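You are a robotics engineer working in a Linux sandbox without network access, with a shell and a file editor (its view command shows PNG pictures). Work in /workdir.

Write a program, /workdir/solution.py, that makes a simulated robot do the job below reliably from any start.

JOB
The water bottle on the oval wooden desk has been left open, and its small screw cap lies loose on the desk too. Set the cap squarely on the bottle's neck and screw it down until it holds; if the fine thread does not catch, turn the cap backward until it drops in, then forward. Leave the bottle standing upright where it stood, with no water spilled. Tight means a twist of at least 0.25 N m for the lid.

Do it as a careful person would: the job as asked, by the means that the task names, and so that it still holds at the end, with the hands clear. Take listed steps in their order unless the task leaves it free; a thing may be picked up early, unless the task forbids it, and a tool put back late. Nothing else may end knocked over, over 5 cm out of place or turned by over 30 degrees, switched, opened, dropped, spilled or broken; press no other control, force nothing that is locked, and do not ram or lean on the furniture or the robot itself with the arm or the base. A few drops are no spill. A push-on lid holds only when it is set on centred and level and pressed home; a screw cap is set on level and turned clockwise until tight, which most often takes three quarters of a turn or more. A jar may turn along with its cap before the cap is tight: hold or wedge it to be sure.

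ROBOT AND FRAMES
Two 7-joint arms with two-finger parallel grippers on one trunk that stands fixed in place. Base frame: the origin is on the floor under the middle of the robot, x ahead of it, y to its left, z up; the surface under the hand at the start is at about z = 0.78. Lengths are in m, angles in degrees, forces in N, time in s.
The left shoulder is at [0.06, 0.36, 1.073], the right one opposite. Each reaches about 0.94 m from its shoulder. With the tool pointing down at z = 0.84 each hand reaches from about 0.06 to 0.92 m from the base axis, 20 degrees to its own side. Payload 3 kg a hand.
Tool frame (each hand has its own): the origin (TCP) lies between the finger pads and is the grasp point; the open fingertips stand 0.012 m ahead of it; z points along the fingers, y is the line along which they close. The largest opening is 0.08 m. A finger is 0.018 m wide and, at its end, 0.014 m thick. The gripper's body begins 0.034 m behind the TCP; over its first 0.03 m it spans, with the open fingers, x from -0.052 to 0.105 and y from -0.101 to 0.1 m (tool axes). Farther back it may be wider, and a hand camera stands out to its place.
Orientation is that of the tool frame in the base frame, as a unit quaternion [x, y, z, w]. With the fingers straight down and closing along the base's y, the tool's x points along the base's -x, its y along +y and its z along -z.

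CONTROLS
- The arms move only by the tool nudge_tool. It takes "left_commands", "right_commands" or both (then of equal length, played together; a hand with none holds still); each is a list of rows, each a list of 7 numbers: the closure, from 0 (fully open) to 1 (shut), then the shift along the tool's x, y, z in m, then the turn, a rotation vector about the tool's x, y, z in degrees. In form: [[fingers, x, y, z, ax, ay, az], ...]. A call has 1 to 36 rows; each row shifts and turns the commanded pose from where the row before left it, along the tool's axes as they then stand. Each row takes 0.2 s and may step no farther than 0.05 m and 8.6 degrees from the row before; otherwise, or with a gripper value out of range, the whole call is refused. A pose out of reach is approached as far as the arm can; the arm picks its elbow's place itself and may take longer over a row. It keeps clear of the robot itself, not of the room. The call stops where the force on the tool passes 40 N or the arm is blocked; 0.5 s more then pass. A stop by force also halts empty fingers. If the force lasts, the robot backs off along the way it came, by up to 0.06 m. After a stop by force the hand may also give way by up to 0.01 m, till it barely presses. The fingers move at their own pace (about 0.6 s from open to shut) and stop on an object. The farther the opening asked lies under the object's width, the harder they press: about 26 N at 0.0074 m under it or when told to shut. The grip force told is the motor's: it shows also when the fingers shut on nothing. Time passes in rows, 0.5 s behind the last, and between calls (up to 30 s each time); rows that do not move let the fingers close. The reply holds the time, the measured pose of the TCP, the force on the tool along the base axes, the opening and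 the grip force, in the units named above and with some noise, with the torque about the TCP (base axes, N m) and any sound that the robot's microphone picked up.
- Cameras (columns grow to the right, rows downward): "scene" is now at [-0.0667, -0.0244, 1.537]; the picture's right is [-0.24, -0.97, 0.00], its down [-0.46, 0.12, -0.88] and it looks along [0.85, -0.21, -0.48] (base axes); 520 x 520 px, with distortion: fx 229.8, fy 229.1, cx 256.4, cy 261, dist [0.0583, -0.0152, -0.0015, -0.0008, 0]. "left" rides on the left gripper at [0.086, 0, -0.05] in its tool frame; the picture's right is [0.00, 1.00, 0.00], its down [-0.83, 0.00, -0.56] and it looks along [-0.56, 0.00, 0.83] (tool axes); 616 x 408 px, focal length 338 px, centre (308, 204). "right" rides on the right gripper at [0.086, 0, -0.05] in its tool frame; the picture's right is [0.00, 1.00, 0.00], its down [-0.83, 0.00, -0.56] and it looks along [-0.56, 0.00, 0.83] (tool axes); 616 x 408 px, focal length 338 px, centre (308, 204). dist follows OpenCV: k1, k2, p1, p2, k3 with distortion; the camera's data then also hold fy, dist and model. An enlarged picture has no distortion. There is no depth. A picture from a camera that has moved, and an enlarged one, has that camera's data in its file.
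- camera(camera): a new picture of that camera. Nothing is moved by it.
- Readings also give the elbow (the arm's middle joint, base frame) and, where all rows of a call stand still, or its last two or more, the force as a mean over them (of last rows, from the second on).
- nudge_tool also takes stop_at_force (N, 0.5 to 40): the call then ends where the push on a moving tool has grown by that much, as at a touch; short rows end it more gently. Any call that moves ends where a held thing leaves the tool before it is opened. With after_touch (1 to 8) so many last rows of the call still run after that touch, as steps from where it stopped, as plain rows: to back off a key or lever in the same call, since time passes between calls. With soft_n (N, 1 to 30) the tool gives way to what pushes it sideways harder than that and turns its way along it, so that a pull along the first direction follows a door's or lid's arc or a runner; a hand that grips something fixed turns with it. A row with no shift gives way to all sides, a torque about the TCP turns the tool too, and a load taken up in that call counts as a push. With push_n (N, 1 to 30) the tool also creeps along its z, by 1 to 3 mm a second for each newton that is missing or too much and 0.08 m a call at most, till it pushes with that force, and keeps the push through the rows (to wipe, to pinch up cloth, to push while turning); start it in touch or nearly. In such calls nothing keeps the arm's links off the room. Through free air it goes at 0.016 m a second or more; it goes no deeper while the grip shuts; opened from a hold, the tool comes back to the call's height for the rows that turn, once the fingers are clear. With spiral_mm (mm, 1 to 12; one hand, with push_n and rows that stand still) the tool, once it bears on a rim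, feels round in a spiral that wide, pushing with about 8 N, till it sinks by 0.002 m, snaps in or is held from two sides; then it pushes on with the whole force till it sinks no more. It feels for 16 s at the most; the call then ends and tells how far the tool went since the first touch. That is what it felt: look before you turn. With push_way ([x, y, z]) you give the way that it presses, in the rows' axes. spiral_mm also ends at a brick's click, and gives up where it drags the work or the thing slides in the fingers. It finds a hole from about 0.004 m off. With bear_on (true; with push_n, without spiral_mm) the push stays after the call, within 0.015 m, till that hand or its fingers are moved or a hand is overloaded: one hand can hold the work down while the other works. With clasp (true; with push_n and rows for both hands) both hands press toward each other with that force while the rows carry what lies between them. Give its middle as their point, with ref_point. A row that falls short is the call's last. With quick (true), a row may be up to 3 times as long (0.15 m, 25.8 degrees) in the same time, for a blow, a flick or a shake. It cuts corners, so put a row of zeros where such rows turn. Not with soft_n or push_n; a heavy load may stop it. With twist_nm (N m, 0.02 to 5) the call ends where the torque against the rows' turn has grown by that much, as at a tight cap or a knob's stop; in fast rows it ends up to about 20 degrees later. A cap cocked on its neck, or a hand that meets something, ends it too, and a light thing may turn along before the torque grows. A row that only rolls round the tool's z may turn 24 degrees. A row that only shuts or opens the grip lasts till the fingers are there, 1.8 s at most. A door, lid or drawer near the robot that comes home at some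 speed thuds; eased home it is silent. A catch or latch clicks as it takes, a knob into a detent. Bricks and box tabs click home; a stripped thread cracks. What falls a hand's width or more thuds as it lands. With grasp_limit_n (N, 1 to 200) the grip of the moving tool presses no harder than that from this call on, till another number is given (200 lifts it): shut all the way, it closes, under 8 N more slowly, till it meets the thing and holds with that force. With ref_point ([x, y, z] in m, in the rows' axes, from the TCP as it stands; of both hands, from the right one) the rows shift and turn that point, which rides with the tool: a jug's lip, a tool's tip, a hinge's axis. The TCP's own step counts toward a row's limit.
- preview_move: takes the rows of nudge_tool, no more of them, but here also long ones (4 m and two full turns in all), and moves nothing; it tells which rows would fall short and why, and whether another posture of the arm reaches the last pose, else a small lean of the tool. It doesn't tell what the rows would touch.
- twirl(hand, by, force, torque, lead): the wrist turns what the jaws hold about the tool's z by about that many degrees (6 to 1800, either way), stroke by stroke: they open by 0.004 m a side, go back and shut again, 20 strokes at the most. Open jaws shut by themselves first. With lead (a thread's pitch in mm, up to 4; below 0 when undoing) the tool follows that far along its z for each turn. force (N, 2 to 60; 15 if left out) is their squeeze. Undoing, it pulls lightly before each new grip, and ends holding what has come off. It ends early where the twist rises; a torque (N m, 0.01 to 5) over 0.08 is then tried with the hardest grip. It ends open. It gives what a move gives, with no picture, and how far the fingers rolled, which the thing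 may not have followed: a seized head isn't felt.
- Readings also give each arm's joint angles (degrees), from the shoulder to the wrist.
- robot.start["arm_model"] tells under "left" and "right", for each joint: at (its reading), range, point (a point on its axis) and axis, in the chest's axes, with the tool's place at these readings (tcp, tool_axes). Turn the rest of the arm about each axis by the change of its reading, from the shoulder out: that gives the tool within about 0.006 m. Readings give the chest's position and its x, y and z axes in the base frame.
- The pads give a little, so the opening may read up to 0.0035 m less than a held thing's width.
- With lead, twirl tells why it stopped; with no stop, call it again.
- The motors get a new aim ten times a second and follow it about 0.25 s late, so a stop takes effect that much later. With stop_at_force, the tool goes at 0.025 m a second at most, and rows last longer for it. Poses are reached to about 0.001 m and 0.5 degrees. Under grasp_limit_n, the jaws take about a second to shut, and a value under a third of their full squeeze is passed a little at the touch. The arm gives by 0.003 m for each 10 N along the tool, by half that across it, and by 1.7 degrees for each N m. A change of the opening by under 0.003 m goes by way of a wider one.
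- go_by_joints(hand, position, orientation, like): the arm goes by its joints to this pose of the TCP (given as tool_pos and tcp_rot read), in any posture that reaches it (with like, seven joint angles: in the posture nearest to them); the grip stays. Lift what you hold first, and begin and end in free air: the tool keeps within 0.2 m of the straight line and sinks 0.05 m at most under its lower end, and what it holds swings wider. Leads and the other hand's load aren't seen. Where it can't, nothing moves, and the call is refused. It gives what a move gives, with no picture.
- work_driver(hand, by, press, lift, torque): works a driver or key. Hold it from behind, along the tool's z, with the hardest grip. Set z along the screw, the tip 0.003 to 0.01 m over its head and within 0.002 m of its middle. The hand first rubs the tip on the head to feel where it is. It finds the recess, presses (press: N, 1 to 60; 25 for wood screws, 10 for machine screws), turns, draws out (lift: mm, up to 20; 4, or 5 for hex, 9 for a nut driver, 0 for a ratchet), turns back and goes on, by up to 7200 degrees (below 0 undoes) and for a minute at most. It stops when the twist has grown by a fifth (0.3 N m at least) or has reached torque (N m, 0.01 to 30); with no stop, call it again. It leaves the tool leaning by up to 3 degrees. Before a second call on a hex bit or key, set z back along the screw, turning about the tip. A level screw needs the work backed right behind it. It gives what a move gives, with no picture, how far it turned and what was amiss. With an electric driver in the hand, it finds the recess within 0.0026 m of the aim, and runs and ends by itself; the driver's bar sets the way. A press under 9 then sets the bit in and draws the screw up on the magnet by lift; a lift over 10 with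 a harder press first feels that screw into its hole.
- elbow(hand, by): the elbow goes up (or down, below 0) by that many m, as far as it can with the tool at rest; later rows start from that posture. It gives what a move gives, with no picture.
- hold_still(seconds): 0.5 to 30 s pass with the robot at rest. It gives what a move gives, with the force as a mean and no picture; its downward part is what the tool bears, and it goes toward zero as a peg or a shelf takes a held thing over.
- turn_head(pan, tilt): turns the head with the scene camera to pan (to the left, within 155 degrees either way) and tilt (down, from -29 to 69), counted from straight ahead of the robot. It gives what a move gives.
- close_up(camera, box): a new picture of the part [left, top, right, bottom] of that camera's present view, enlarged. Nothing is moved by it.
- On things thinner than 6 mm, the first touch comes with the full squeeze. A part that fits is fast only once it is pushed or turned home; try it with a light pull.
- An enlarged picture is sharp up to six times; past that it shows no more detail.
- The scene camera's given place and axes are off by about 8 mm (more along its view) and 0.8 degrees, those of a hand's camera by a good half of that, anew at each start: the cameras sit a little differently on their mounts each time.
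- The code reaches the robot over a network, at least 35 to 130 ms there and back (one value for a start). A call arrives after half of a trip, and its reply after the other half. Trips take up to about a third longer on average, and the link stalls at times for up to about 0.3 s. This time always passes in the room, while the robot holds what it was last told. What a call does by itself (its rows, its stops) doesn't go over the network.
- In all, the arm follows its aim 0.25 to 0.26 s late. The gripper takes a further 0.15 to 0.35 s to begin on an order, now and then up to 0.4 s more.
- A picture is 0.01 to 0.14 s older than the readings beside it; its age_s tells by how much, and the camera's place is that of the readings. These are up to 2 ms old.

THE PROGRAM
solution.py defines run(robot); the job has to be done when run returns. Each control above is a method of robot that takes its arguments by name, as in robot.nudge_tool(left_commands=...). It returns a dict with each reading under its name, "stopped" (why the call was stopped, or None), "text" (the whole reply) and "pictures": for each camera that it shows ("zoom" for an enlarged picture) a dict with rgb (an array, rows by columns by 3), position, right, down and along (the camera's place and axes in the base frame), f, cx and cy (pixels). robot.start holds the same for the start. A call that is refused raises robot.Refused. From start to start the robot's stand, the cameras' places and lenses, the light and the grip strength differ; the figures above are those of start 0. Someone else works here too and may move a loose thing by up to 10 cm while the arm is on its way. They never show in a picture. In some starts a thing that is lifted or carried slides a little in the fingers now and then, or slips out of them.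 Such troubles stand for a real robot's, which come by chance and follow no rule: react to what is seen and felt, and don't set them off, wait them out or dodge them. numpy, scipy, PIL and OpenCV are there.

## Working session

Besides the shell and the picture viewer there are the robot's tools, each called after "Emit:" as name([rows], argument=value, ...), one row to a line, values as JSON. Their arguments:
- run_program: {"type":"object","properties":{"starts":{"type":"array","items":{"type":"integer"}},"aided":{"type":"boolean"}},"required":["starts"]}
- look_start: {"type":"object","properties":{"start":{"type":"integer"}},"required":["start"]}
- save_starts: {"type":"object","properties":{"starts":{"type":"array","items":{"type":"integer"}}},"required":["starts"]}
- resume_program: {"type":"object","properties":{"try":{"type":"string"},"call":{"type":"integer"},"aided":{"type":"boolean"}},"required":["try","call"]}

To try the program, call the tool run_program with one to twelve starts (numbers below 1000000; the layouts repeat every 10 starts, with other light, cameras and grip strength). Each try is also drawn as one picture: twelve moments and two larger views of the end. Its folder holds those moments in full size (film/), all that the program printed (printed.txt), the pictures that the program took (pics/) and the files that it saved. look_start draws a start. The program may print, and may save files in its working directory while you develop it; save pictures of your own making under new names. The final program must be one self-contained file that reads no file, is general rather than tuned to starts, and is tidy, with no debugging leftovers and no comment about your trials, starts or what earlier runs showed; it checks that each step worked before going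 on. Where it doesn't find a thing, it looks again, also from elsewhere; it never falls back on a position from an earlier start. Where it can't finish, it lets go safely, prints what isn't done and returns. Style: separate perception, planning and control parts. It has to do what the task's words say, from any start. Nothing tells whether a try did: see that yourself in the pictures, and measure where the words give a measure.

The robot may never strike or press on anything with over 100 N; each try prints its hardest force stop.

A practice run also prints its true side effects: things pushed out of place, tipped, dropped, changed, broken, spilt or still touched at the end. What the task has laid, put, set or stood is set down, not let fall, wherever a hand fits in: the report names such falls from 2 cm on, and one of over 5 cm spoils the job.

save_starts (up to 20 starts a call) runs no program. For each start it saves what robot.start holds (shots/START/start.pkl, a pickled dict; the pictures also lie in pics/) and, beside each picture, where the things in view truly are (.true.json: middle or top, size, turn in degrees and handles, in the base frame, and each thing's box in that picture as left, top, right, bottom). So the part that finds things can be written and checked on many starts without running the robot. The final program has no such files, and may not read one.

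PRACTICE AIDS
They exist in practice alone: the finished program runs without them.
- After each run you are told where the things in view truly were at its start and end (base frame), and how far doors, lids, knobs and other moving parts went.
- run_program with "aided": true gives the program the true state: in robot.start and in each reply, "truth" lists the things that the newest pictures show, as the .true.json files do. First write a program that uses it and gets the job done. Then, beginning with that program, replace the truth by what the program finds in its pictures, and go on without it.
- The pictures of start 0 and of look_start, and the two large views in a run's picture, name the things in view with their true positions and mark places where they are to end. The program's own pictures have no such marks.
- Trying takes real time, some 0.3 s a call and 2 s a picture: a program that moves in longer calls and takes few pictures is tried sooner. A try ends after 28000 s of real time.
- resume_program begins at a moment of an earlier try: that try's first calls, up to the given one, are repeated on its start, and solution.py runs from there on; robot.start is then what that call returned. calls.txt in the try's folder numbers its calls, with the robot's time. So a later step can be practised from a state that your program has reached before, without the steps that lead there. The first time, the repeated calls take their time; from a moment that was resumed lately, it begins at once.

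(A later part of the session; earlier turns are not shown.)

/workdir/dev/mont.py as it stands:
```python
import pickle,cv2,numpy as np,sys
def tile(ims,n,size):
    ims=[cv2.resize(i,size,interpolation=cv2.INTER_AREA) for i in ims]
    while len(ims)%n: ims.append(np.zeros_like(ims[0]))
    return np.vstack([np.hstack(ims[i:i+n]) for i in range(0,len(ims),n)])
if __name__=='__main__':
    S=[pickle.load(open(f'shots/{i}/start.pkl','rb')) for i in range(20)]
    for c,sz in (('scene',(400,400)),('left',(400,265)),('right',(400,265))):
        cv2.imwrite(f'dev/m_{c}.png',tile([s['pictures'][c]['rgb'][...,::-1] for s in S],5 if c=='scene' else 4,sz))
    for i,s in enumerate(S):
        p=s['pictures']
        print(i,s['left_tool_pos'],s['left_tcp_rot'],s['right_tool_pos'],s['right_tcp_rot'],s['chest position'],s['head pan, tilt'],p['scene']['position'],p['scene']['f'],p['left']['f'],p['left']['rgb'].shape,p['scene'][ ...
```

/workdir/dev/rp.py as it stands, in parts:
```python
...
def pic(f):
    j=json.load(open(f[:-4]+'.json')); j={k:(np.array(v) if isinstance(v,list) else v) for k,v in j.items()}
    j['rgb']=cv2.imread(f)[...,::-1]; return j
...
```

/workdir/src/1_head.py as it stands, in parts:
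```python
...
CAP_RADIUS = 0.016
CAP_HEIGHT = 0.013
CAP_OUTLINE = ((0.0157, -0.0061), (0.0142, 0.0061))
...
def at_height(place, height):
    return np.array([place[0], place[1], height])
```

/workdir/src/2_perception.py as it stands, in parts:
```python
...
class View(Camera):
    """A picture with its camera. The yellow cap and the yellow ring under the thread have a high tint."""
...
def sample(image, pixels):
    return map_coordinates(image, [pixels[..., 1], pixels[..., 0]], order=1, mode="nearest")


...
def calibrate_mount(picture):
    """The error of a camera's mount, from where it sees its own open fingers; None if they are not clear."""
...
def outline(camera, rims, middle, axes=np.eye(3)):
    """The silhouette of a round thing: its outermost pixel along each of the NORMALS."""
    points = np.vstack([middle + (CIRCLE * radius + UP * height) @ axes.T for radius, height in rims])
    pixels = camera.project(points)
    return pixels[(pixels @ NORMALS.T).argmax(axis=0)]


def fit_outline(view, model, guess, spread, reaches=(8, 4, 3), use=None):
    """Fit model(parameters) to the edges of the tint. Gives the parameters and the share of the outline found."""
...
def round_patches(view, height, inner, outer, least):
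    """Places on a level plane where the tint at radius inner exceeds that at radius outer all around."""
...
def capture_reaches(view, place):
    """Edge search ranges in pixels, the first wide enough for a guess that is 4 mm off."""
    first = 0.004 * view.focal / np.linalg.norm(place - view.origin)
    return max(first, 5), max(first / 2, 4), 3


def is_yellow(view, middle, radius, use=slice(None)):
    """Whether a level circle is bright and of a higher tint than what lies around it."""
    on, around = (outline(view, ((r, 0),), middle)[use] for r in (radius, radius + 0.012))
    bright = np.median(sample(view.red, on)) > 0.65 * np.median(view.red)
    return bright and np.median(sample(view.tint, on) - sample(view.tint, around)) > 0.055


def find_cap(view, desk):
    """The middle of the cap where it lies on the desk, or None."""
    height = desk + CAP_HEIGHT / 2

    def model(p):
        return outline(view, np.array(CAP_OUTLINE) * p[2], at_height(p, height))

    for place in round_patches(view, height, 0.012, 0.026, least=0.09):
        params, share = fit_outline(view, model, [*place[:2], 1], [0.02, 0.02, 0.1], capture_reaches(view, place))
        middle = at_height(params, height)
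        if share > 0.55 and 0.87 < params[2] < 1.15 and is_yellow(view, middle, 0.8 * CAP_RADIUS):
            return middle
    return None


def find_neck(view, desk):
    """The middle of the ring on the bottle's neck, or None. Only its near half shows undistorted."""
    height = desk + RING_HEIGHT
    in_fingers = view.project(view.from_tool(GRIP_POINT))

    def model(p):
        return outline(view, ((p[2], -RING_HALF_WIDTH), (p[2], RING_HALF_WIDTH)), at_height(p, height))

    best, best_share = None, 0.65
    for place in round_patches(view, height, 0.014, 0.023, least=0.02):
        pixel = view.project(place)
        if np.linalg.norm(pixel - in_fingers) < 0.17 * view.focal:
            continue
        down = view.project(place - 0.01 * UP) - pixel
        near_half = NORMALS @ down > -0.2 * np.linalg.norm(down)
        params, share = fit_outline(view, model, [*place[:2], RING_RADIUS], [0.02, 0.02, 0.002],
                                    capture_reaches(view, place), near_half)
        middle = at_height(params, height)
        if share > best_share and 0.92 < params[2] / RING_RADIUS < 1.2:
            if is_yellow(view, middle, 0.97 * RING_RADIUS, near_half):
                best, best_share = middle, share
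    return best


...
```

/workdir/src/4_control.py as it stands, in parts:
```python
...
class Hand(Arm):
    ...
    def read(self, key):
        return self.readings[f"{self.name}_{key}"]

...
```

```bash
cd /workdir; cat src/3_planning.py src/4_control.py
```

```text
# ---------------------------------------------------------------- planning

ARM_LENGTH = 0.7194
WRIST_TO_TOOL = 0.207
WRIST_OFFSET = 0.088
FOREARM_RADIUS = 0.085
BODY_CORNERS = np.array([[x, 0.0, z] for x in (-0.052, 0.125) for z in (-0.034, -0.12)])
BODY_HALF_WIDTH = 0.101

TRAVEL_HEIGHT = RIM_HEIGHT + 0.05
LOOKOUT_HEIGHT = 0.37
HANDOVER_HEIGHT = 0.43
HOLD_HEIGHT = 0.10
HOLD_SLANT = 55
HOLD_POSTURE = [15, 50, 10, 100, 120, 60, 35]


def pointing_down(yaw, lean=0):
    """Tool axes whose camera looks toward yaw. A positive lean tips the wrist that way too."""
    return Rotation.from_euler("ZY", [yaw, 180 + lean], degrees=True).as_matrix()


def heading(yaw):
    return np.array([np.cos(np.radians(yaw)), np.sin(np.radians(yaw)), 0.0])


def bearing(start, end):
    return float(np.degrees(np.arctan2(end[1] - start[1], end[0] - start[0])))


class Arm:
    """The geometry of one arm; side is 1 for the left one and -1 for the right one."""

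    def __init__(self, side, shoulder):
        self.side = side
        self.shoulder = shoulder

    def wrist(self, place, axes):
        behind = place - WRIST_TO_TOOL * axes[:, 2]
        homeward = axes[:, :2] @ axes[:, :2].T @ (self.shoulder - behind)
        return behind + WRIST_OFFSET * homeward / np.linalg.norm(homeward)

    def spare_reach(self, place, axes):
        return ARM_LENGTH - np.linalg.norm(self.wrist(place, axes) - self.shoulder)

    def within_reach(self, place, axes):
        """The place, drawn toward the shoulder as far as it takes to reach it."""
        shortfall = max(0.0, 0.008 - self.spare_reach(place, axes))
        return place + 1.05 * shortfall * heading(bearing(place, self.shoulder))

    def yaw_at(self, place, inward):
        """The yaw that is turned by inward from the arm's own direction; -100 to 190 suits the wrist."""
        return bearing(self.shoulder, place) - self.side * inward

    def parking(self, desk):
        return np.array([0.5, self.side * 0.42, desk + LOOKOUT_HEIGHT]), pointing_down(0)

    def handover(self, desk, gap):
        """The pose, drawn back by gap, in which this hand meets the other head-on with their fingers crossed."""
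        ahead, top = np.array([0, -self.side, 0]), np.array([-1, 0, -self.side]) / np.sqrt(2)
        meeting = np.array([0.69, 0, desk + HANDOVER_HEIGHT])
        return meeting - (GRIP_POINT[2] + gap) * ahead, np.c_[top, np.cross(ahead, top), ahead]

    def lookouts(self, desk):
        """Poses from which the hand's camera sees the desk ahead, then all around and from other places."""
        for x, y in ((0.60, 0.05), (0.68, 0.27)):
            for inward in (0, -60, 60, 125, 180):
                yield np.array([x, self.side * y, desk + LOOKOUT_HEIGHT]), pointing_down(-self.side * inward)

    def bottle_gap(self, place, yaw, lean, neck):
        """The room, seen from above, between the bottle and this hand and forearm down at a place."""
        axes, ahead = pointing_down(yaw, lean), heading(yaw)
        extent = BODY_CORNERS @ axes.T @ ahead
        along, across = (neck - place) @ ahead, abs((neck - place) @ heading(yaw + 90))
        body_gap = np.hypot(max(extent.min() - along, along - extent.max(), 0), max(across - BODY_HALF_WIDTH, 0))
        forearm = np.linspace(place - WRIST_TO_TOOL * axes[:, 2], self.shoulder, 80)
        forearm_gap = np.linalg.norm(forearm[:, :2] - neck[:2], axis=1).min()
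        return min(body_gap - BOTTLE_RADIUS, forearm_gap - FOREARM_RADIUS - RING_RADIUS)

    def plan_yaw(self, cap, lean, neck):
        """The yaw at which the hand reaches the cap and keeps best clear of the bottle, or None."""
        options = []
        for inward in range(-100, 191, 5):
            yaw = self.yaw_at(cap, inward)
            gap = self.bottle_gap(cap, yaw, lean, neck)
            if gap > 0.012 and self.spare_reach(cap, pointing_down(yaw, lean)) > 0.006:
                facing_bottle = heading(yaw) @ heading(bearing(cap, neck))
                options.append((min(gap, 0.03) + 0.01 * facing_bottle, yaw))
        return max(options)[1] if options else None

    def plan_hold(self, neck, desk):
        """The pose of a level hand round the bottle's body, with its camera on top."""
        ahead = heading(self.yaw_at(neck, HOLD_SLANT))
        return at_height(neck, desk + HOLD_HEIGHT) - 0.004 * ahead, np.c_[UP, np.cross(ahead, UP), ahead]


def standing_off(place, axes):
    """The pose, well back from the bottle and above it, from which the holder comes in."""
    return place - 0.21 * axes[:, 2] + 0.14 * UP, axes


def plan_roles(arms, neck):
    """The arm that turns the cap and the one that holds the bottle."""
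    turner, holder = sorted(arms, key=lambda arm: distance(arm.shoulder, neck))
    if turner.spare_reach(neck + 0.03 * UP, pointing_down(0)) < 0.005:
        raise Trouble("the bottle's neck is out of reach")
    return turner, holder


def plan_pick(arms, cap, neck):
    """The arm, yaw and lean for taking the cap: as upright as can be, and by the first arm if it can."""
    for lean in (0, 10, -10, 20, -18, 30):
        for arm in arms:
            yaw = arm.plan_yaw(cap, lean, neck)
            if yaw is not None:
                return arm, yaw, lean
    raise Trouble("no hand can get at the cap")


def plan_relay(carrier, turner, cap, lean, neck):
    """The place, nearest to where the cap lay, and the yaw for putting it down where the turner can take it."""
    places = [at_height(neck + radius * heading(way), cap[2])
              for radius in (0.15, 0.18) for way in range(0, 360, 10)]
    for place in sorted(places, key=lambda place: distance(place, cap)):
        yaw = carrier.plan_yaw(place, lean, neck)
        margins = turner.spare_reach(place, pointing_down(0)), turner.bottle_gap(place, bearing(place, neck), 0, neck)
        if yaw is not None and min(margins) > 0.02:
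            return place, yaw
    raise Trouble("there is no place to put the cap down")


# ---------------------------------------------------------------- control

STILL = np.zeros(6)
MOST_ROWS = 36
FEELING_ROWS = 16
ROW_SHIFT = 0.035
ROW_TURN = 8
WRIST_MARGIN = 25
TOUCH_FORCE = 3
PRESS_FORCE = 4


class Hand(Arm):
    """An arm with its gripper and camera. Both hands share one dict of the latest readings.

    Rows go on from the commanded pose, about which the measured one scatters, so the hand keeps track of its aim.
    """

    def __init__(self, robot, readings, name):
        model = readings["arm_model"][name]
        shoulder = readings["chest position"] + np.array(model["point"][1]) @ readings["chest axes"]
        super().__init__(1 if name == "left" else -1, shoulder)
        self.robot, self.readings, self.name = robot, readings, name
        self.wrist_range = np.array(model["range"][-1])
        self.roll_sign = np.sign(np.dot(model["axis"][-1], model["tool_axes"][2]))
        self.first_posture = list(self.read("joint angles"))
        self.aim_place, self.aim_axes = self.place, self.axes
        self.closure = 0
        self.mount = None

    def read(self, key):
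        return self.readings[f"{self.name}_{key}"]

    @property
    def place(self):
        return np.array(self.read("tool_pos"))

    @property
    def axes(self):
        return Rotation.from_quat(self.read("tcp_rot")).as_matrix()

    @property
    def points_down(self):
        return self.axes[2, 2] < -0.5

    def holds(self, radius):
        return self.closure == 1 and abs(self.read("width") + 0.002 - 2 * radius) < 0.005

    def roll_room(self, way):
        """How far the wrist can still roll clockwise (way 1) or back (way -1)."""
        to_limits = (self.wrist_range - self.read("joint angles")[-1]) * self.roll_sign * way
        return to_limits.max() - WRIST_MARGIN

    def look(self):
        picture = self.robot.camera(camera=self.name)["pictures"][self.name]
        if self.mount is None and self.closure == 0:
            self.mount = calibrate_mount(picture)
        return View(picture, np.zeros(6) if self.mount is None else self.mount)

    def take_reply(self, reply, gave_way=False):
        self.readings.update(reply)
        if reply["stopped"] or gave_way or np.linalg.norm(self.place - self.aim_place) > 0.006:
            self.aim_place, self.aim_axes = self.place, self.axes
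        return reply["stopped"]

    def play(self, rows, **options):
        """Play rows of shift and turn. Gives the reason for a stop, or None."""
        for first in range(0, len(rows), MOST_ROWS):
            batch = np.array(rows[first:first + MOST_ROWS], float)
            commands = [[self.closure, *row] for row in batch.tolist()]
            reply = self.robot.nudge_tool(**{f"{self.name}_commands": commands}, **options)
            for row in batch:
                self.aim_place = self.aim_place + self.aim_axes @ row[:3]
                self.aim_axes = self.aim_axes @ Rotation.from_rotvec(row[3:], degrees=True).as_matrix()
            if self.take_reply(reply, gave_way="push_n" in options):
                return reply["stopped"]
        return None

    def grip(self, closure, **options):
        self.closure = closure
        self.play([STILL] * 2, **options)

    def rows_to(self, place, axes):
        """Rows along a straight line; the tool rolls the way round that keeps the wrist within its range."""
        shift = self.aim_axes.T @ (place - self.aim_place)
        turn = Rotation.from_matrix(self.aim_axes.T @ axes).as_rotvec(degrees=True)
        roll = turn[2] + bearing(self.shoulder, place) - bearing(self.shoulder, self.place)
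        wrist = self.read("joint angles")[-1] + self.roll_sign * roll
        if abs(turn[2]) > 45 and abs(wrist - self.wrist_range.mean()) > 180:
            turn *= 1 - 360 / np.linalg.norm(turn)
        count = int(max(np.linalg.norm(shift) / ROW_SHIFT, np.linalg.norm(turn) / ROW_TURN)) + 1
        turned = Rotation.from_rotvec(np.outer(np.arange(count) / count, turn), degrees=True)
        return [np.r_[step, turn] / count for step in turned.inv().apply(shift)]

    def move(self, place, axes=None, **options):
        """Go to a pose through free air."""
        axes = self.aim_axes if axes is None else axes
        stopped = self.play(self.rows_to(place, axes) + [STILL] * 2, **options)
        if stopped:
            raise Trouble(f"the {self.name} hand was stopped ({stopped})")
        if np.linalg.norm(place - self.place) > 0.02:
            raise Trouble(f"the {self.name} hand fell short of its place")

    def swing(self, place, axes, posture):
        """Go to a far pose by the joints, into the posture nearest to the one given."""
        reply = self.robot.go_by_joints(hand=self.name, position=place.tolist(), like=posture,
                                        orientation=Rotation.from_matrix(axes).as_quat().tolist())
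        self.aim_place, self.aim_axes = place, axes
        if self.take_reply(reply):
            raise Trouble(f"the {self.name} arm was stopped ({reply['stopped']})")

    def rise(self, height):
        if self.place[2] < height - 0.005:
            self.move(self.within_reach(at_height(self.aim_place, height), self.aim_axes))

    def park(self, desk):
        place, axes = self.parking(desk)
        if not self.points_down:
            self.swing(place, axes, self.first_posture)
        elif np.linalg.norm(self.place - place) > 0.02:
            self.move(place, axes)

    def feel(self, rise, force=TOUCH_FORCE):
        """Go up by rise at the most, or down, in short steps. Tells whether so much force ended it."""
        row = np.r_[self.aim_axes.T @ UP * rise / FEELING_ROWS, 0, 0, 0]
        return bool(self.play([row] * FEELING_ROWS + [STILL], stop_at_force=force))

    def roll(self, step, count, pivot, twist):
        """Roll about a point of the tool while pressing lightly. Gives the angle and whether the twist ended it."""
        before = self.axes
        stopped = self.play([[0, 0, 0, 0, 0, step]] * count,
                            ref_point=pivot.tolist(), push_n=PRESS_FORCE, twist_nm=twist)
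        if stopped and "torque" not in stopped:
            raise Trouble(f"the {self.name} hand was stopped ({stopped})")
        turn = Rotation.from_matrix(before.T @ self.axes).as_rotvec(degrees=True)[2]
        return (turn * np.sign(step) + 10) % 360 - 10, bool(stopped)
```

```bash
cd /workdir; cat src/5_job.py; ls runs | tail -30
```

```text
# ---------------------------------------------------------------- the job

ATTEMPTS = 8
GUARD_FORCE = 5
PULL_FORCE = 10
HOLD_FORCE = 15
FIRM_HOLD_FORCE = 28
FULL_FORCE = 200
LOOSE_CLOSURE = 0.45
SEATED_DEPTH = 0.003
THREAD_START_TWIST = 0.08
SNUG_TWIST = 0.15
WANTED_TWIST = 0.38
LEAST_TWIST = 0.28


class Job:
    """The turner takes and turns the cap; the holder holds the bottle."""

    def __init__(self, robot):
        readings = dict(robot.start)
        self.hands = [Hand(robot, readings, name) for name in ("right", "left")]
        self.turner, self.holder = self.hands
        self.desk = DESK_GUESS
        self.neck = None            # the middle of the ring on the neck
        self.pick = None            # where the cap was last taken from the desk, and the hand's lean there
        self.offset = GRIP_POINT    # the middle of the cap in the turner's frame

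    def attempt(self):
        """Do the job from whatever state an attempt before has left. Gives the twist reached."""
        self.clear_hands()
        if self.pick and not self.carrier() and self.sees_cap_on_neck():
            self.hold_bottle()
            self.retake_cap()
        else:
            self.release_bottle()
            self.find_bottle()
            self.put_cap_down()
            self.fetch_cap()
            self.hold_bottle()
            self.seat_cap()
        self.screw_down()
        twist = self.tighten()
        self.inspect()
        return twist

    def other(self, hand):
        return self.holder if hand is self.turner else self.turner

    def carrier(self):
        """The hand that has the cap between its fingers, squarely or not, or None."""
        return next((hand for hand in self.hands if hand.closure and 0.005 < hand.read("width") < 0.04), None)

    def clear_hands(self):
        """Bring the hands up, but for one beside the bottle. They keep the cap, unless the thread holds it."""
        for hand in self.hands:
            if hand.closure and hand is not self.carrier() and not hand.holds(BOTTLE_RADIUS):
                hand.grip(0)
            if hand.points_down:
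                if hand.closure and hand.feel(0.016, PULL_FORCE):
                    hand.grip(0)
                hand.rise(self.desk + TRAVEL_HEIGHT)
            elif hand.place[2] > self.desk + TRAVEL_HEIGHT:
                hand.move(hand.aim_place - 0.16 * hand.aim_axes[:, 2])
                hand.move(hand.aim_place, pointing_down(0))

    # Looking

    def sightings(self, find):
        """What find makes out from one lookout after the other."""
        for hand in (self.turner, self.holder):
            for place, axes in hand.lookouts(self.desk):
                self.other(hand).park(self.desk)
                hand.move(place, axes)
                found = find(hand.look(), self.desk)
                if found is not None:
                    yield found

    def hover(self, neck, inward, height=TRAVEL_HEIGHT):
        if self.holder.points_down:
            self.holder.park(self.desk)
        axes = pointing_down(self.turner.yaw_at(neck, inward))
        self.turner.move(self.turner.within_reach(at_height(neck, self.desk + height), axes), axes)

    def find_bottle(self):
        """Find the neck from afar, and confirm it from above."""
        for glimpse in self.sightings(find_neck):
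            self.turner, self.holder = plan_roles(self.hands, glimpse)
            self.hover(glimpse, 0, TRAVEL_HEIGHT + 0.02)
            neck = find_neck(self.turner.look(), self.desk)
            if neck is not None and distance(neck, glimpse) < 0.015:
                self.neck = neck
                return
        raise Trouble("the open bottle was not found")

    def check_neck(self, view):
        neck = find_neck(view, self.desk)
        if neck is None or distance(neck, self.neck) > 0.01:
            raise Trouble("the bottle is not where it was")
        self.neck = neck

    def check_grip(self, view):
        """Measure where the cap sits in the turner's fingers; it must be level and near their middle."""
        if not self.turner.holds(CAP_RADIUS):
            raise Trouble("the cap is not in the fingers")
        found = find_held_cap(view, self.offset)
        if found is None or np.abs(found[0] - GRIP_POINT).max() > 0.0055 or abs(found[1]) > 5:
            raise Trouble("the cap does not sit squarely in the fingers")
        self.offset = found[0] * [1, 0, 1]

    def sees_cap_on_neck(self):
        for inward in (60, 0):
            self.hover(self.neck, inward)
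            if is_capped(self.turner.look(), self.neck):
                return True
        return False

    def held_cap(self):
        return self.turner.place + self.turner.axes @ self.offset

    # Fetching the cap

    def fetch_cap(self):
        """Take the cap with the turner upright; where that can't be done, first lay it so that it can."""
        for _ in range(4):
            cap = next(self.sightings(find_cap), None)
            if cap is None:
                raise Trouble("the cap was not found")
            hand, yaw, lean = plan_pick((self.turner, self.holder), cap, self.neck)
            self.pick = cap, lean
            upside_down = self.take_cap(hand, pointing_down(yaw, lean), cap)
            if lean == 0 and upside_down:
                self.turn_cap_over(hand)
            elif lean == 0 and hand is self.turner:
                self.offset = GRIP_POINT
                return
            self.put_cap_down()
        raise Trouble("the cap could not be laid ready for turning")

    def take_cap(self, hand, axes, cap):
        """Come down in stages, looking at each, grip just above the desk and lift. Tells if it lay upside down."""
        def above(height):
            return at_height(cap - axes @ GRIP_POINT, self.desk + height)

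        def look_again():
            view = hand.look()
            if not view.shows(outline(view, CAP_OUTLINE, cap), margin=-10).all():
                return cap
            seen = find_cap(view, self.desk)
            if seen is None or distance(seen, cap) > 0.012:
                raise Trouble("the cap is not where it was")
            hollows.append(is_upside_down(view, seen))
            return seen

        hollows = []
        self.other(hand).park(self.desk)
        hand.grip(0, grasp_limit_n=FULL_FORCE)
        hand.move(hand.within_reach(above(TRAVEL_HEIGHT), axes), axes)
        for height in (0.13, 0.05, 0.025):
            cap = look_again()
            hand.move(hand.within_reach(above(height), axes), axes, stop_at_force=GUARD_FORCE)
        self.feel_desk(hand)
        height = hand.place[2] - self.desk + 0.003
        hand.move(above(height), axes)
        cap = look_again()
        hand.move(above(height), axes)
        hand.grip(1)
        if not hand.holds(CAP_RADIUS):
            raise Trouble("the fingers missed the cap")
        hand.rise(self.desk + TRAVEL_HEIGHT)
        return 2 * sum(hollows) > len(hollows)

    def feel_desk(self, hand):
        """Touch the desk with the fingertips, and so learn its height."""
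        touched = hand.feel(-0.032)
        desk = hand.place[2] + FINGERTIP * hand.axes[2, 2] - PAD_CORNER[0] * abs(hand.axes[2, 0])
        if not touched or desk > self.desk + 0.009:
            raise Trouble("the fingers did not find the desk")
        self.desk = desk

    def turn_cap_over(self, giver):
        """Pass the cap to the other hand, which so gets it from the other side."""
        taker = self.other(giver)
        taker.grip(0, grasp_limit_n=FULL_FORCE)
        for hand in (giver, taker):
            place, axes = hand.handover(self.desk, 0.16)
            hand.move(place, pointing_down(0))
            hand.move(place, axes)
        for hand in (giver, taker):
            hand.move(*hand.handover(self.desk, 0), stop_at_force=GUARD_FORCE)
        taker.grip(1)
        if taker.holds(CAP_RADIUS):
            giver.grip(0)
        self.clear_hands()

    def put_cap_down(self):
        """If a hand holds the cap, set it on the desk where the turner can take it."""
        hand = self.carrier()
        if hand is None:
            return
        cap, lean = self.pick
        cap, yaw = plan_relay(hand, self.turner, cap, lean, self.neck)
        axes = pointing_down(yaw, lean)
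        place = cap - axes @ GRIP_POINT
        self.other(hand).park(self.desk)
        hand.move(hand.within_reach(at_height(place, self.desk + TRAVEL_HEIGHT), axes), axes)
        hand.move(at_height(place, self.desk + 0.035), axes, stop_at_force=GUARD_FORCE)
        if not hand.feel(-0.032):
            raise Trouble("the cap did not come down on the desk")
        hand.grip(0)
        hand.rise(self.desk + TRAVEL_HEIGHT)

    # Holding the bottle

    def hold_bottle(self):
        """Bring the holder round the bottle in stages, while the turner's camera watches the neck from above."""
        def checked_pose():
            view = self.turner.look()
            if self.turner.closure:
                self.check_grip(view)
                self.check_neck(view)
            elif not is_capped(view, self.neck):
                raise Trouble("the bottle is not where it was")
            return self.holder.plan_hold(self.neck, self.desk)

        if self.holder.holds(BOTTLE_RADIUS):
            return
        self.hover(self.neck, 30)
        if self.holder.points_down:
            self.holder.swing(*standing_off(*checked_pose()), HOLD_POSTURE)
        for gap, options in ((0.13, {}), (0.06, {"stop_at_force": TOUCH_FORCE}), (0, {"stop_at_force": TOUCH_FORCE})):
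            place, axes = checked_pose()
            self.holder.move(place - gap * axes[:, 2], axes, **options)
        self.holder.grip(1, grasp_limit_n=HOLD_FORCE)
        if not self.holder.holds(BOTTLE_RADIUS):
            raise Trouble("the fingers missed the bottle")

    def release_bottle(self):
        """If the holder is at the bottle, open it and draw it back."""
        if self.holder.points_down:
            return
        place, axes = self.holder.plan_hold(self.neck, self.desk)
        self.holder.grip(0)
        if distance(self.holder.place, place) < 0.12:
            self.holder.move(place - 0.13 * axes[:, 2])
        self.holder.move(*standing_off(place, axes))

    # Setting the cap on

    def seat_cap(self):
        """Centre the cap over the neck as the camera sees the two, and lower it on."""
        for inward in (125, 95, 155):
            self.hover(self.neck, inward, RIM_HEIGHT + 0.045)
            view = self.turner.look()
            self.check_grip(view)
            self.check_neck(view)
            above_rim = at_height(self.neck, self.desk + RIM_HEIGHT + CAP_HEIGHT / 2 + 0.005)
            self.turner.move(above_rim - self.turner.aim_axes @ self.offset, stop_at_force=GUARD_FORCE)
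            self.check_grip(self.turner.look())
            self.turner.move(above_rim - self.turner.aim_axes @ self.offset)
            if self.press_in():
                return
            self.turner.rise(self.desk + TRAVEL_HEIGHT)
        raise Trouble("the cap does not go down over the neck")

    def retake_cap(self):
        """Take hold of a cap that lies on the neck, and press it in."""
        cap = at_height(self.neck, self.desk + RIM_HEIGHT + 0.001)
        self.hover(self.neck, 125)
        self.turner.move(cap - self.turner.aim_axes @ GRIP_POINT, stop_at_force=GUARD_FORCE)
        self.regrip(cap)
        self.check_grip(self.turner.look())
        if not self.press_in():
            raise Trouble("the cap lies askew on the neck")

    def press_in(self):
        """Lower the cap and press lightly; if it bears on the rim, feel round. Tells whether it is seated."""
        self.turner.feel(-0.016)
        for options in ({"push_n": PRESS_FORCE}, {"push_n": 6, "spiral_mm": 4}):
            self.turner.play([STILL] * 5, **options)
            self.check_grip(self.turner.look())
            cap = self.held_cap()
            depth = self.desk + RIM_HEIGHT - (cap[2] - CAP_HEIGHT / 2)
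            if depth > SEATED_DEPTH and distance(cap, self.neck) < 0.012:
                return True
        return False

    # Turning the cap

    def regrip(self, cap, roll=0):
        """Let the cap stand on the neck, and grip it anew in the middle of the fingers, rolled by so much."""
        hand = self.turner
        yaw = bearing(hand.aim_axes[:, 0], np.zeros(2))
        hand.grip(LOOSE_CLOSURE)
        for share in (0, 0.5, 1) if roll else (0,):
            axes = pointing_down(yaw - share * roll)
            hand.move(cap - axes @ GRIP_POINT, axes)
        hand.grip(1)
        self.offset = GRIP_POINT
        if not hand.holds(CAP_RADIUS):
            raise Trouble("the fingers missed the cap on the neck")

    def turn_cap(self, angle, step, twist):
        """Turn by up to angle, stroke by stroke. Gives the angle turned and whether the twist ended it."""
        hand, way = self.turner, np.sign(step)
        turned, resisted = 0, False
        while turned < angle - abs(step) and not resisted:
            if hand.roll_room(way) < 2 * abs(step):
                self.regrip(self.held_cap(), -way * min(hand.roll_room(-way), 220))
            count = int(min(MOST_ROWS, min(hand.roll_room(way), angle - turned) / abs(step)))
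            stroke, resisted = hand.roll(step, count, self.offset, twist)
            if not hand.holds(CAP_RADIUS) or (stroke < 1 and not resisted):
                raise Trouble("the cap does not turn")
            turned += stroke
        return turned, resisted

    def screw_down(self):
        """Turn back until the cap has dropped into the start of the thread, then forward until it is snug."""
        for _ in range(3):
            self.turn_cap(375, -3, THREAD_START_TWIST)
            turned, snug = self.turn_cap(600, ROW_TURN, SNUG_TWIST)
            down = self.held_cap()[2] < self.desk + CLOSED_CAP_HEIGHT + 0.002
            if snug and (down or turned > 150):
                return
            if snug:    # it binds high up, so it is cocked
                self.turn_cap(turned, -3, 2 * SNUG_TWIST)
            self.regrip(self.held_cap())
        raise Trouble("the thread does not catch")

    def tighten(self):
        """Turn on in small steps until the two wrists feel the wanted twist. Gives the twist."""
        self.holder.grip(1, grasp_limit_n=FIRM_HOLD_FORCE)
        self.regrip(self.held_cap(), min(0, self.turner.roll_room(1) - 60))
        twists = []
        while len(twists) < 16 and max(twists, default=0) < WANTED_TWIST:
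            self.turner.play([[0, 0, 0, 0, 0, 2.5]])
            twists.append((self.turner.read("ft_torque")[2] - self.holder.read("ft_torque")[2]) / 2)
        if np.mean(twists[-2:]) < LEAST_TWIST:
            raise Trouble("the cap does not get tight")
        return twists[-1]

    def inspect(self):
        """Let go of the cap and of the bottle, and see that the bottle stands in its place with the cap on."""
        self.turner.grip(0)
        self.turner.rise(self.desk + TRAVEL_HEIGHT)
        self.release_bottle()
        if not self.sees_cap_on_neck():
            raise Trouble("the capped bottle does not stand where it stood")


def run(robot):
    job = Job(robot)
    for _ in range(ATTEMPTS):
        try:
            twist = job.attempt()
        except (Trouble, robot.Refused) as trouble:
            print(f"Trouble: {trouble}.")
        else:
            print(f"Done: the cap is screwed down with {twist:.2f} N m, and the bottle stands in its place.")
            return
    for let_go in (job.clear_hands, job.release_bottle, job.put_cap_down):
        try:
            let_go()
        except (Trouble, robot.Refused) as trouble:
            print(f"Trouble in letting go: {trouble}.")
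    print("Not done: the cap is not screwed tight on the bottle.")
037_start57
037_start58
037_start61
037_start62
037_start64
038_start11
039_start46
039_start49
039_start65
039_start67
039_start68
039_start71
039_start72
039_start74
039_start75
039_start77
039_start78
039_start81
040_start0
040_start12
040_start13
040_start14
040_start15
040_start16
040_start17
040_start2
040_start3
040_start4
040_start5
040_start7
```

```bash
cd /workdir; cat dev/case.py; cat dev/hB.py; cat dev/rp.py; cat dev/v.py; for s in 15 16 7 0; do echo == $s; head -c 2500 runs/040_start$s/printed.txt; ls runs/040_start$s/pics | wc -l; done
```

```text
CASE= {4886: 'flip', 5372: 'flip', 4646: 'flip', 6146: 'mirror', 5802: 'low', 5602: 'end', 5968: 'held', 5285: 'at(0.79,0.12)', 5787: 'at(0.80,0.0)', 4858: 'at(0.85,0.03)', 5475: 'at(0.66,-0.02)', 6029: 'moving'}
def _once(cls,name,before=None,after=None,nth=1):
    f=getattr(cls,name); n=[0]
    def g(self,*a,**k):
        n[0]+=1; me=n[0]==nth
        if me and before: before(self)
        r=f(self,*a,**k)
        if me and after: after(self)
        return r
    setattr(cls,name,g)
def _drop(j):
    h=j.turner; h.grip(0.8-0.25); h.grip(1); print('DROP at',_f(h.place),end='; ')
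def _fail(j): raise Trouble('test')
def run(robot):
    global plan_roles, find_cap, pointing_down
    case=CASE[round(robot.start['right_tool_pos'][0]*1e4)]; print('case',case)
    if case=='desk': _once(Job,'take_cap',after=_drop)
    if case=='moving':
        def d(j):
            h=j.turner; rows=h.rows_to(at_height(j.neck,1.043),h.aim_axes); h.play(rows[:1]); h.closure=0.55; h.play(rows[1:]); h.grip(1)
        _once(Job,'take_cap',after=d)
    if case=='overneck': _once(Job,'check_neck',after=_drop)
    if case=='held': _once(Job,'hold_bottle',after=_drop)
    if case=='low': _once(Job,'press_in',before=_drop)
    if case=='rim':
        def d(j): j.turner.move(j.turner.aim_place+[0.003,0,-0.002]); _drop(j)
        _once(Job,'press_in',before=d)
    if case=='seated': _once(Job,'press_in',after=_fail)
    if case=='screw': _once(Job,'screw_down',after=_fail)
    if case=='end': _once(Job,'inspect',after=_fail)
    if case=='mirror':
        pr=plan_roles; plan_roles=lambda arms,neck:sorted(arms,key=lambda a:-a.side)
    if case=='false':
        fc=find_cap; n=[0]
        def find_cap(v,d):
            r=fc(v,d); n[0]+=r is not None
            return r+[-0.03,0.05,0] if n[0]<=2 and r is not None else r
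    if case.startswith('tilt'):
        tc=Job.take_cap; n=[0]
        def g(j,h,axes,cap):
            n[0]+=1
            return tc(j,h,axes@Rotation.from_euler('y',float(case[4:]),degrees=True).as_matrix() if n[0]==1 else axes,cap)
        Job.take_cap=g
    if case=='flip':
        j=Job(robot); j.find_bottle()
        try: _flip(j)
        except Trouble as t: print('harness',str(t)[:60]); j.clear_hands()
        return _handover(robot,j)
    if case.startswith('at'):
        j=Job(robot); j.find_bottle(); _move_cap(j,np.array(eval(case[2:]))); return _handover(robot,j)
    _run(robot)
import glob,json,sys
exec(open('/workdir/src/1_head.py').read()+open('/workdir/src/2_perception.py').read()+open('/workdir/src/3_planning.py').read())
np.set_printoptions(linewidth=220,suppress=True,precision=2)
def pic(f):
    j=json.load(open(f[:-4]+'.json')); j={k:(np.array(v) if isinstance(v,list) else v) for k,v in j.items()}
    j['rgb']=cv2.imread(f)[...,::-1]; return j
def views(d,h='right'):
    P=[pic(f) for f in sorted(glob.glob(d+f'/pics/*_{h}.png'))]
    m=calibrate_mount(P[1]); return [View(p,m) for p in P],P,m
import cv2,sys
sys.path.insert(0,'dev')
from mont import tile
n=int(sys.argv[1]); w=int(sys.argv[2])
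ims=[cv2.imread(f) for f in sys.argv[3:]]
import numpy as np
def fit(i):
    h=int(w*408/616); s=min(w/i.shape[1],h/i.shape[0]); j=cv2.resize(i,None,fx=s,fy=s,interpolation=cv2.INTER_AREA if s<1 else cv2.INTER_CUBIC)[:h,:w]
    o=np.zeros((h,w,3),np.uint8); o[:j.shape[0],:j.shape[1]]=j; return o
cv2.imwrite('dev/v.png',tile([fit(i) for i in ims],n,(w,int(w*408/616))))
== 15
case flip
pick 38 r [0.68 0.05] ; carrier left; STOP stopped in row 8 (left hand): the held thing left the tool; the commanded pose is now the ; harness the left hand was stopped (stopped in row 8 (left hand): the

== real run at 93.4
Trouble: the cap is not where it was.
see False; Trouble: the cap is not where it was.
see False; Trouble: the cap is not where it was.
see False; Trouble: the cap is not where it was.
see False; Trouble: the cap is not where it was.
see False; Trouble: the cap is not where it was.
see False; Trouble: the cap is not where it was.
see False; Trouble: the cap is not where it was.
Not done: the cap is not screwed tight on the bottle.
146
== 16
case at(0.79,0.12)
pick 41 l [0.68 0.1 ] ; 
== real run at 64.4
Trouble: the cap is not where it was.
see False; Trouble: the cap is not where it was.
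see False; Trouble: the cap is not where it was.
see False; Trouble: the cap is not where it was.
see False; Trouble: the cap is not where it was.
see False; Trouble: the cap is not where it was.
see False; Trouble: the cap is not where it was.
see False; Trouble: the cap is not where it was.
Not done: the cap is not screwed tight on the bottle.
160
== 7
case at(0.80,0.0)
pick 42 l [0.73 0.05] ; 
== real run at 65.0
Trouble: the cap is not where it was.
see False; Trouble: the cap is not where it was.
see False; Trouble: the cap is not where it was.
see False; Trouble: the cap is not where it was.
see False; Trouble: the cap is not where it was.
see False; pick 309 l [0.8 0. ] ; Trouble: the right hand fell short of its place.
see False; Trouble: the right hand fell short of its place.
see False; Trouble: the right hand fell short of its place.
Not done: the cap is not screwed tight on the bottle.
138
== 0
case mirror
pick 44 l [0.68 0.1 ] ; Trouble: the bottle is not where it was.
pull False; pick 132 l [0.68 0.1 ] ; SLID 144 [-2.7,0.0,11.9]; Trouble: the bottle is not where it was.
pull False; pick 220 l [0.68 0.1 ] ; SLID 222 [-0.5,0.0,10.3]; Trouble: the bottle is not where it was.
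pull False; pick 299 l [0.68 0.1 ] ; SLID 314 [-2.0,0.0,11.8]; Trouble: the bottle is not where it was.
pull False; pick 459 l [0.68 0.1 ] ; SLID 481 [-1.9,0.0,10.1]; in 490 992.8; turn 4 ; turn 253 ; z 987.3; see True; Done: the cap is screwed down with 0.42 N m, and the bottle stands in its place.
166
```

```bash
cd /workdir; for s in 16 15 7; do echo == $s; ls runs/040_start$s/pics | grep png | tail -22 | tr '\n' ' '; done; ls runs/040_start16; tail -30 runs/040_start16/calls.txt | cut -c1-200
```

```text
== 16
190_left.png 192_left.png 195_left.png 199_left.png 203_right.png 206_right.png 208_right.png 210_right.png 212_right.png 216_left.png 219_left.png 221_left.png 225_left.png 230_right.png 232_right.png 234_right.png 236_right.png 238_right.png 243_left.png 245_left.png 247_left.png 251_left.png == 15
176_right.png 178_right.png 180_right.png 184_left.png 187_left.png 189_left.png 193_right.png 196_right.png 198_right.png 200_right.png 202_right.png 206_left.png 209_left.png 211_left.png 215_right.png 217_right.png 220_right.png 222_right.png 224_right.png 228_left.png 230_left.png 233_left.png == 7
150_left.png 155_right.png 157_right.png 159_right.png 161_right.png 163_right.png 168_left.png 170_left.png 173_left.png 177_left.png 189_right.png 194_right.png 196_right.png 198_right.png 200_right.png 202_right.png 207_right.png 209_right.png 211_right.png 213_right.png 215_right.png 217_right.png calls.txt
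film
film.png
pics
printed.txt
solution.py
186 380.4 s camera
187 383.3 s nudge_tool
188 385.6 s nudge_tool
189 386.9 s nudge_tool
190 387.0 s camera
191 389.8 s nudge_tool
192 393.8 s nudge_tool
193 397.4 s nudge_tool
194 397.6 s camera
195 401.4 s nudge_tool
196 401.5 s camera
197 403.8 s nudge_tool
198 403.9 s camera
199 406.8 s nudge_tool
200 407.0 s camera
201 410.0 s nudge_tool
202 410.2 s camera
203 413.6 s nudge_tool
204 414.6 s nudge_tool
205 418.7 s nudge_tool
206 418.8 s camera
207 425.5 s nudge_tool
208 425.6 s camera
209 430.1 s nudge_tool
210 430.2 s camera
211 432.7 s nudge_tool
212 435.0 s nudge_tool
213 436.3 s nudge_tool
214 436.4 s camera
215 439.3 s nudge_tool
```

```bash
cd /workdir; python3 dev/v.py 4 400 runs/040_start16/pics/{243,245,247,251}_left.png runs/040_start15/pics/{228,230,233}_left.png runs/040_start15/pics/224_right.png runs/040_start7/pics/{168,170,173,177}_left.png
```

```text
(no output)
```

View /workdir/dev/v.png

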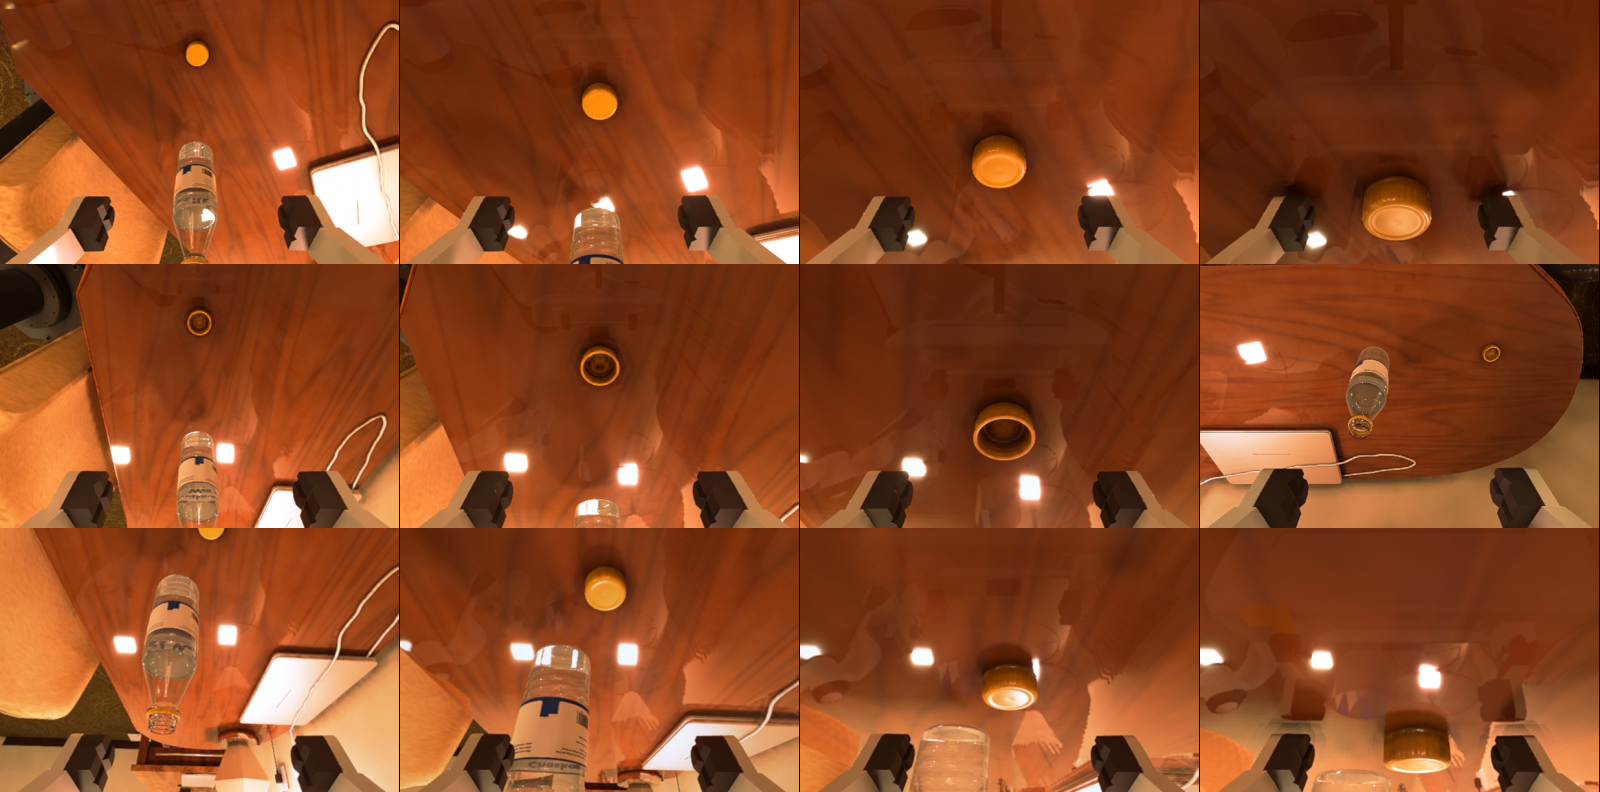

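```bash
cd /workdir/dev; cat > t1.py <<'E'
from rp import *
def dbg(view,desk=0.78):
    height = desk + CAP_HEIGHT / 2
    def model(p):
        return outline(view, np.array(CAP_OUTLINE) * p[2], at_height(p, height))
    out=[]
    for place in round_patches(view, height, 0.012, 0.026, least=0.02):
        params, share = fit_outline(view, model, [*place[:2], 1], [0.02, 0.02, 0.1], capture_reaches(view, place))
        middle = at_height(params, height)
        r=0.8*CAP_RADIUS
        on, around = (outline(view, ((r, 0),), middle) for r in (r, r + 0.012))
        out.append((np.round(params*[1000,1000,1],2).tolist(),round(share,2),round(float(np.median(sample(view.red, on))/np.median(view.red)),2),round(float(np.median(sample(view.tint, on) - sample(view.tint, around))),3)))
    return len(round_patches(view, height, 0.012, 0.026, least=0.09)),out[:2]
for s,ns in ((16,(243,245,247,251)),(15,(228,230,233)),(7,(168,170,173,177,150))):
    d=f'/workdir/runs/040_start{s}'
    fs=sorted(glob.glob(d+'/pics/*_left.png'))
    m=calibrate_mount(pic(fs[1])); print(s,m*1000)
    for n in ns:
        v=View(pic(f'{d}/pics/{n}_left.png'),m)
        print(n,find_cap(v,0.78),dbg(v))
E
python3 t1.py
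```

```text
16 [ 1.39  1.61 -4.13 -0.12  1.39  3.04]
243 [0.79 0.12 0.79] (1, [([788.51, 120.92, 1.0], np.float64(1.0), 1.61, 0.236), ([915.16, -385.26, 0.97], np.float64(0.43), 1.27, 0.061)])
245 [0.79 0.12 0.79] (1, [([788.17, 120.05, 1.01], np.float64(1.0), 1.86, 0.232)])
247 [0.79 0.12 0.79] (1, [([788.44, 119.18, 1.03], np.float64(0.97), 1.94, 0.167)])
251 None (0, [([788.35, 119.0, 1.03], np.float64(0.96), 1.6, 0.172)])
15 [-1.58 -0.13  5.11  0.53 -0.84 -1.21]
228 [0.69 0.13 0.79] (1, [([690.05, 134.13, 1.06], np.float64(1.0), 0.75, 0.141), ([517.22, -366.35, 1.32], np.float64(0.58), 0.69, 0.061)])
230 [0.69 0.13 0.79] (1, [([690.65, 133.21, 1.04], np.float64(0.97), 0.7, 0.135)])
233 None (0, [([690.58, 132.7, 1.02], np.float64(0.79), 0.8, 0.1)])
7 [-1.44 -0.72  3.21  0.85 -1.72 -5.13]
168 None (0, [([930.5, -477.05, 1.66], np.float64(0.32), 1.17, -0.0), ([1367.09, -485.7, 1.0], 0.0, 1.39, 0.002)])
170 [ 0.8  -0.    0.79] (1, [([799.44, -0.96, 1.04], np.float64(1.0), 1.56, 0.214), ([584.7, -318.38, 0.77], np.float64(0.88), 0.61, 0.097)])
173 None (1, [([798.38, 5.63, 1.02], np.float64(0.44), 0.99, 0.194)])
177 [ 0.8  -0.    0.79] (1, [([799.13, -1.89, 1.02], np.float64(0.68), 0.96, 0.163), ([796.51, 15.46, 0.91], np.float64(0.44), 0.76, 0.127)])
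150 None (1, [([798.02, 2.04, 0.98], np.float64(0.53), 1.09, 0.19)])
```

```bash
cd /workdir; python3 - <<'E'
p='src/2_perception.py'
s=open(p).read()
old=s[s.index('def find_cap(view, desk):'):s.index('def find_neck(')]
new='''def find_cap(view, desk, expected=None):
    """The middle of the cap where it lies on the desk, or None. A place where it is expected is tried first."""
    height = desk + CAP_HEIGHT / 2

    def model(p):
        return outline(view, np.array(CAP_OUTLINE) * p[2], at_height(p, height))

    candidates = [(place, 0.55) for place in round_patches(view, height, 0.012, 0.026, least=0.09)]
    if expected is not None:
        candidates.insert(0, (expected, 0.45))
    for place, least_share in candidates:
        params, share = fit_outline(view, model, [*place[:2], 1], [0.02, 0.02, 0.1], capture_reaches(view, place))
        middle = at_height(params, height)
        if share > least_share and 0.87 < params[2] < 1.15 and is_yellow(view, middle, 0.8 * CAP_RADIUS):
            return middle
    return None


'''
open('dev/try_cap.py','w').write(new)
E
cd dev; cat > t2.py <<'E'
from rp import *
exec(open('try_cap.py').read())
rng=np.random.default_rng(0)
def fitfrom(view,place,desk=0.78):
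    height = desk + CAP_HEIGHT / 2
    def model(p):
        return outline(view, np.array(CAP_OUTLINE) * p[2], at_height(p, height))
    params, share = fit_outline(view, model, [*place[:2], 1], [0.02, 0.02, 0.1], capture_reaches(view, place))
    middle = at_height(params, height)
    return np.round((params-[place[0],place[1],0])*[1000,1000,1],2),round(float(share),2),is_yellow(view, middle, 0.8 * CAP_RADIUS)
for s,ns,c in ((16,(243,245,247,251),(.7883,.1195)),(15,(228,230,233),(.6906,.133)),(7,(170,173,177,150),(.7993,-.0015))):
    d=f'/workdir/runs/040_start{s}'
    fs=sorted(glob.glob(d+'/pics/*_left.png'))
    m=calibrate_mount(pic(fs[1])); print(s)
    c=np.array([*c,.7865])
    for n in ns:
        v=View(pic(f'{d}/pics/{n}_left.png'),m)
        print(n,fitfrom(v,c))
        for off in ((.002,0),(0,-.002),(0,.002),(0.008,0),(0,0.012),(0,-0.012),(0.02,0.0),(0,0.025),(0.0,-0.03)):
            e=c+[*off,0]; r=find_cap(v,0.78,e)
            print('     ',off,None if r is None else np.round((r-c)[:2]*1000,1),end=';')
        print()
E
python3 t2.py
```

```text
16
243 (array([0.2 , 1.41, 1.  ]), 1.0, np.True_)
      (0.002, 0) [0.2 1.4];      (0, -0.002) [0.2 1.4];      (0, 0.002) [0.2 1.4];      (0.008, 0) [0.4 1.7];      (0, 0.012) [0.2 2. ];      (0, -0.012) [-0.1 -0.9];      (0.02, 0.0) [0.2 1.4];      (0, 0.025) [0.2 1.4];      (0.0, -0.03) [0.2 1.4];
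245 (array([-0.13,  0.56,  1.01]), 1.0, np.True_)
      (0.002, 0) [-0.1  0.6];      (0, -0.002) [-0.1  0.6];      (0, 0.002) [-0.1  0.6];      (0.008, 0) [0.1 1.1];      (0, 0.012) [-0.2  1.2];      (0, -0.012) [-0.1  0.6];      (0.02, 0.0) [-0.1  0.6];      (0, 0.025) [-0.1  0.6];      (0.0, -0.03) [-0.1  0.6];
247 (array([ 0.14, -0.32,  1.03]), 0.96, np.True_)
      (0.002, 0) [ 0.1 -0.3];      (0, -0.002) [ 0.1 -0.3];      (0, 0.002) [ 0.1 -0.3];      (0.008, 0) [ 0.1 -0.3];      (0, 0.012) [ 0.1 -0.3];      (0, -0.012) [ 0.1 -0.3];      (0.02, 0.0) [ 0.1 -0.3];      (0, 0.025) [ 0.1 -0.3];      (0.0, -0.03) [ 0.1 -0.3];
251 (array([ 0.05, -0.5 ,  1.03]), 0.96, np.True_)
      (0.002, 0) [ 0.1 -0.5];      (0, -0.002) [ 0.1 -0.5];      (0, 0.002) [ 0.1 -0.5];      (0.008, 0) [ 1.8 -0.9];      (0, 0.012) [-0.9  0.1];      (0, -0.012) [ 0.7 -3.2];      (0.02, 0.0) None;      (0, 0.025) None;      (0.0, -0.03) None;
15
228 (array([-0.54,  1.12,  1.06]), 1.0, np.True_)
      (0.002, 0) [-0.5  1.1];      (0, -0.002) [-0.6  1.1];      (0, 0.002) [-0.6  1.1];      (0.008, 0) [0.2 1.1];      (0, 0.012) [-0.5  1.1];      (0, -0.012) [-0.5  0.1];      (0.02, 0.0) [-0.5  1.1];      (0, 0.025) [-0.5  1.1];      (0.0, -0.03) [-0.5  1.1];
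230 (array([0.07, 0.19, 1.04]), 0.99, np.True_)
      (0.002, 0) [0.1 0.2];      (0, -0.002) [0.1 0.2];      (0, 0.002) [0.1 0.2];      (0.008, 0) [0.2 0.2];      (0, 0.012) [0.1 0.2];      (0, -0.012) [ 0.1 -0.1];      (0.02, 0.0) [0.1 0.2];      (0, 0.025) [0.1 0.2];      (0.0, -0.03) [0.1 0.2];
233 (array([0.2 , 0.  , 1.01]), 0.83, np.True_)
      (0.002, 0) [0.2 0.1];      (0, -0.002) [0.2 0. ];      (0, 0.002) [0.2 0. ];      (0.008, 0) [0.6 0.3];      (0, 0.012) None;      (0, -0.012) None;      (0.02, 0.0) None;      (0, 0.025) None;      (0.0, -0.03) None;
7
170 (array([0.14, 0.54, 1.04]), 1.0, np.True_)
      (0.002, 0) [0.1 0.5];      (0, -0.002) [0.1 0.5];      (0, 0.002) [0.1 0.5];      (0.008, 0) [1.9 1.5];      (0, 0.012) [-0.3  1.9];      (0, -0.012) [0.1 0.5];      (0.02, 0.0) [0.1 0.5];      (0, 0.025) [0.1 0.5];      (0.0, -0.03) [0.1 0.5];
173 (array([-0.93,  3.27,  0.95]), 0.65, np.True_)
      (0.002, 0) [-0.7  4.3];      (0, -0.002) [-1.   2.9];      (0, 0.002) [-0.9  3.4];      (0.008, 0) [1.5 2.7];      (0, 0.012) [-0.8  7. ];      (0, -0.012) [ 0.1 -1.2];      (0.02, 0.0) None;      (0, 0.025) None;      (0.0, -0.03) None;
177 (array([-0.08, -0.74,  1.02]), 0.72, np.True_)
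      (0.002, 0) [-0.1 -0.8];      (0, -0.002) [-0.1 -0.8];      (0, 0.002) [-0.1 -0.8];      (0.008, 0) [ 1.7 -0.8];      (0, 0.012) [-1.5  8.1];      (0, -0.012) [-0.  -0.9];      (0.02, 0.0) [-0.2 -0.4];      (0, 0.025) [-0.2 -0.4];      (0.0, -0.03) [-0.2 -0.4];
150 (array([-0.75,  3.94,  0.92]), 0.62, np.True_)
      (0.002, 0) [-0.6  3.9];      (0, -0.002) [-1.   3.3];      (0, 0.002) [-0.7  3.9];      (0.008, 0) [1.5 2.3];      (0, 0.012) None;      (0, -0.012) [-0.  -1.2];      (0.02, 0.0) None;      (0, 0.025) None;      (0.0, -0.03) None;
```

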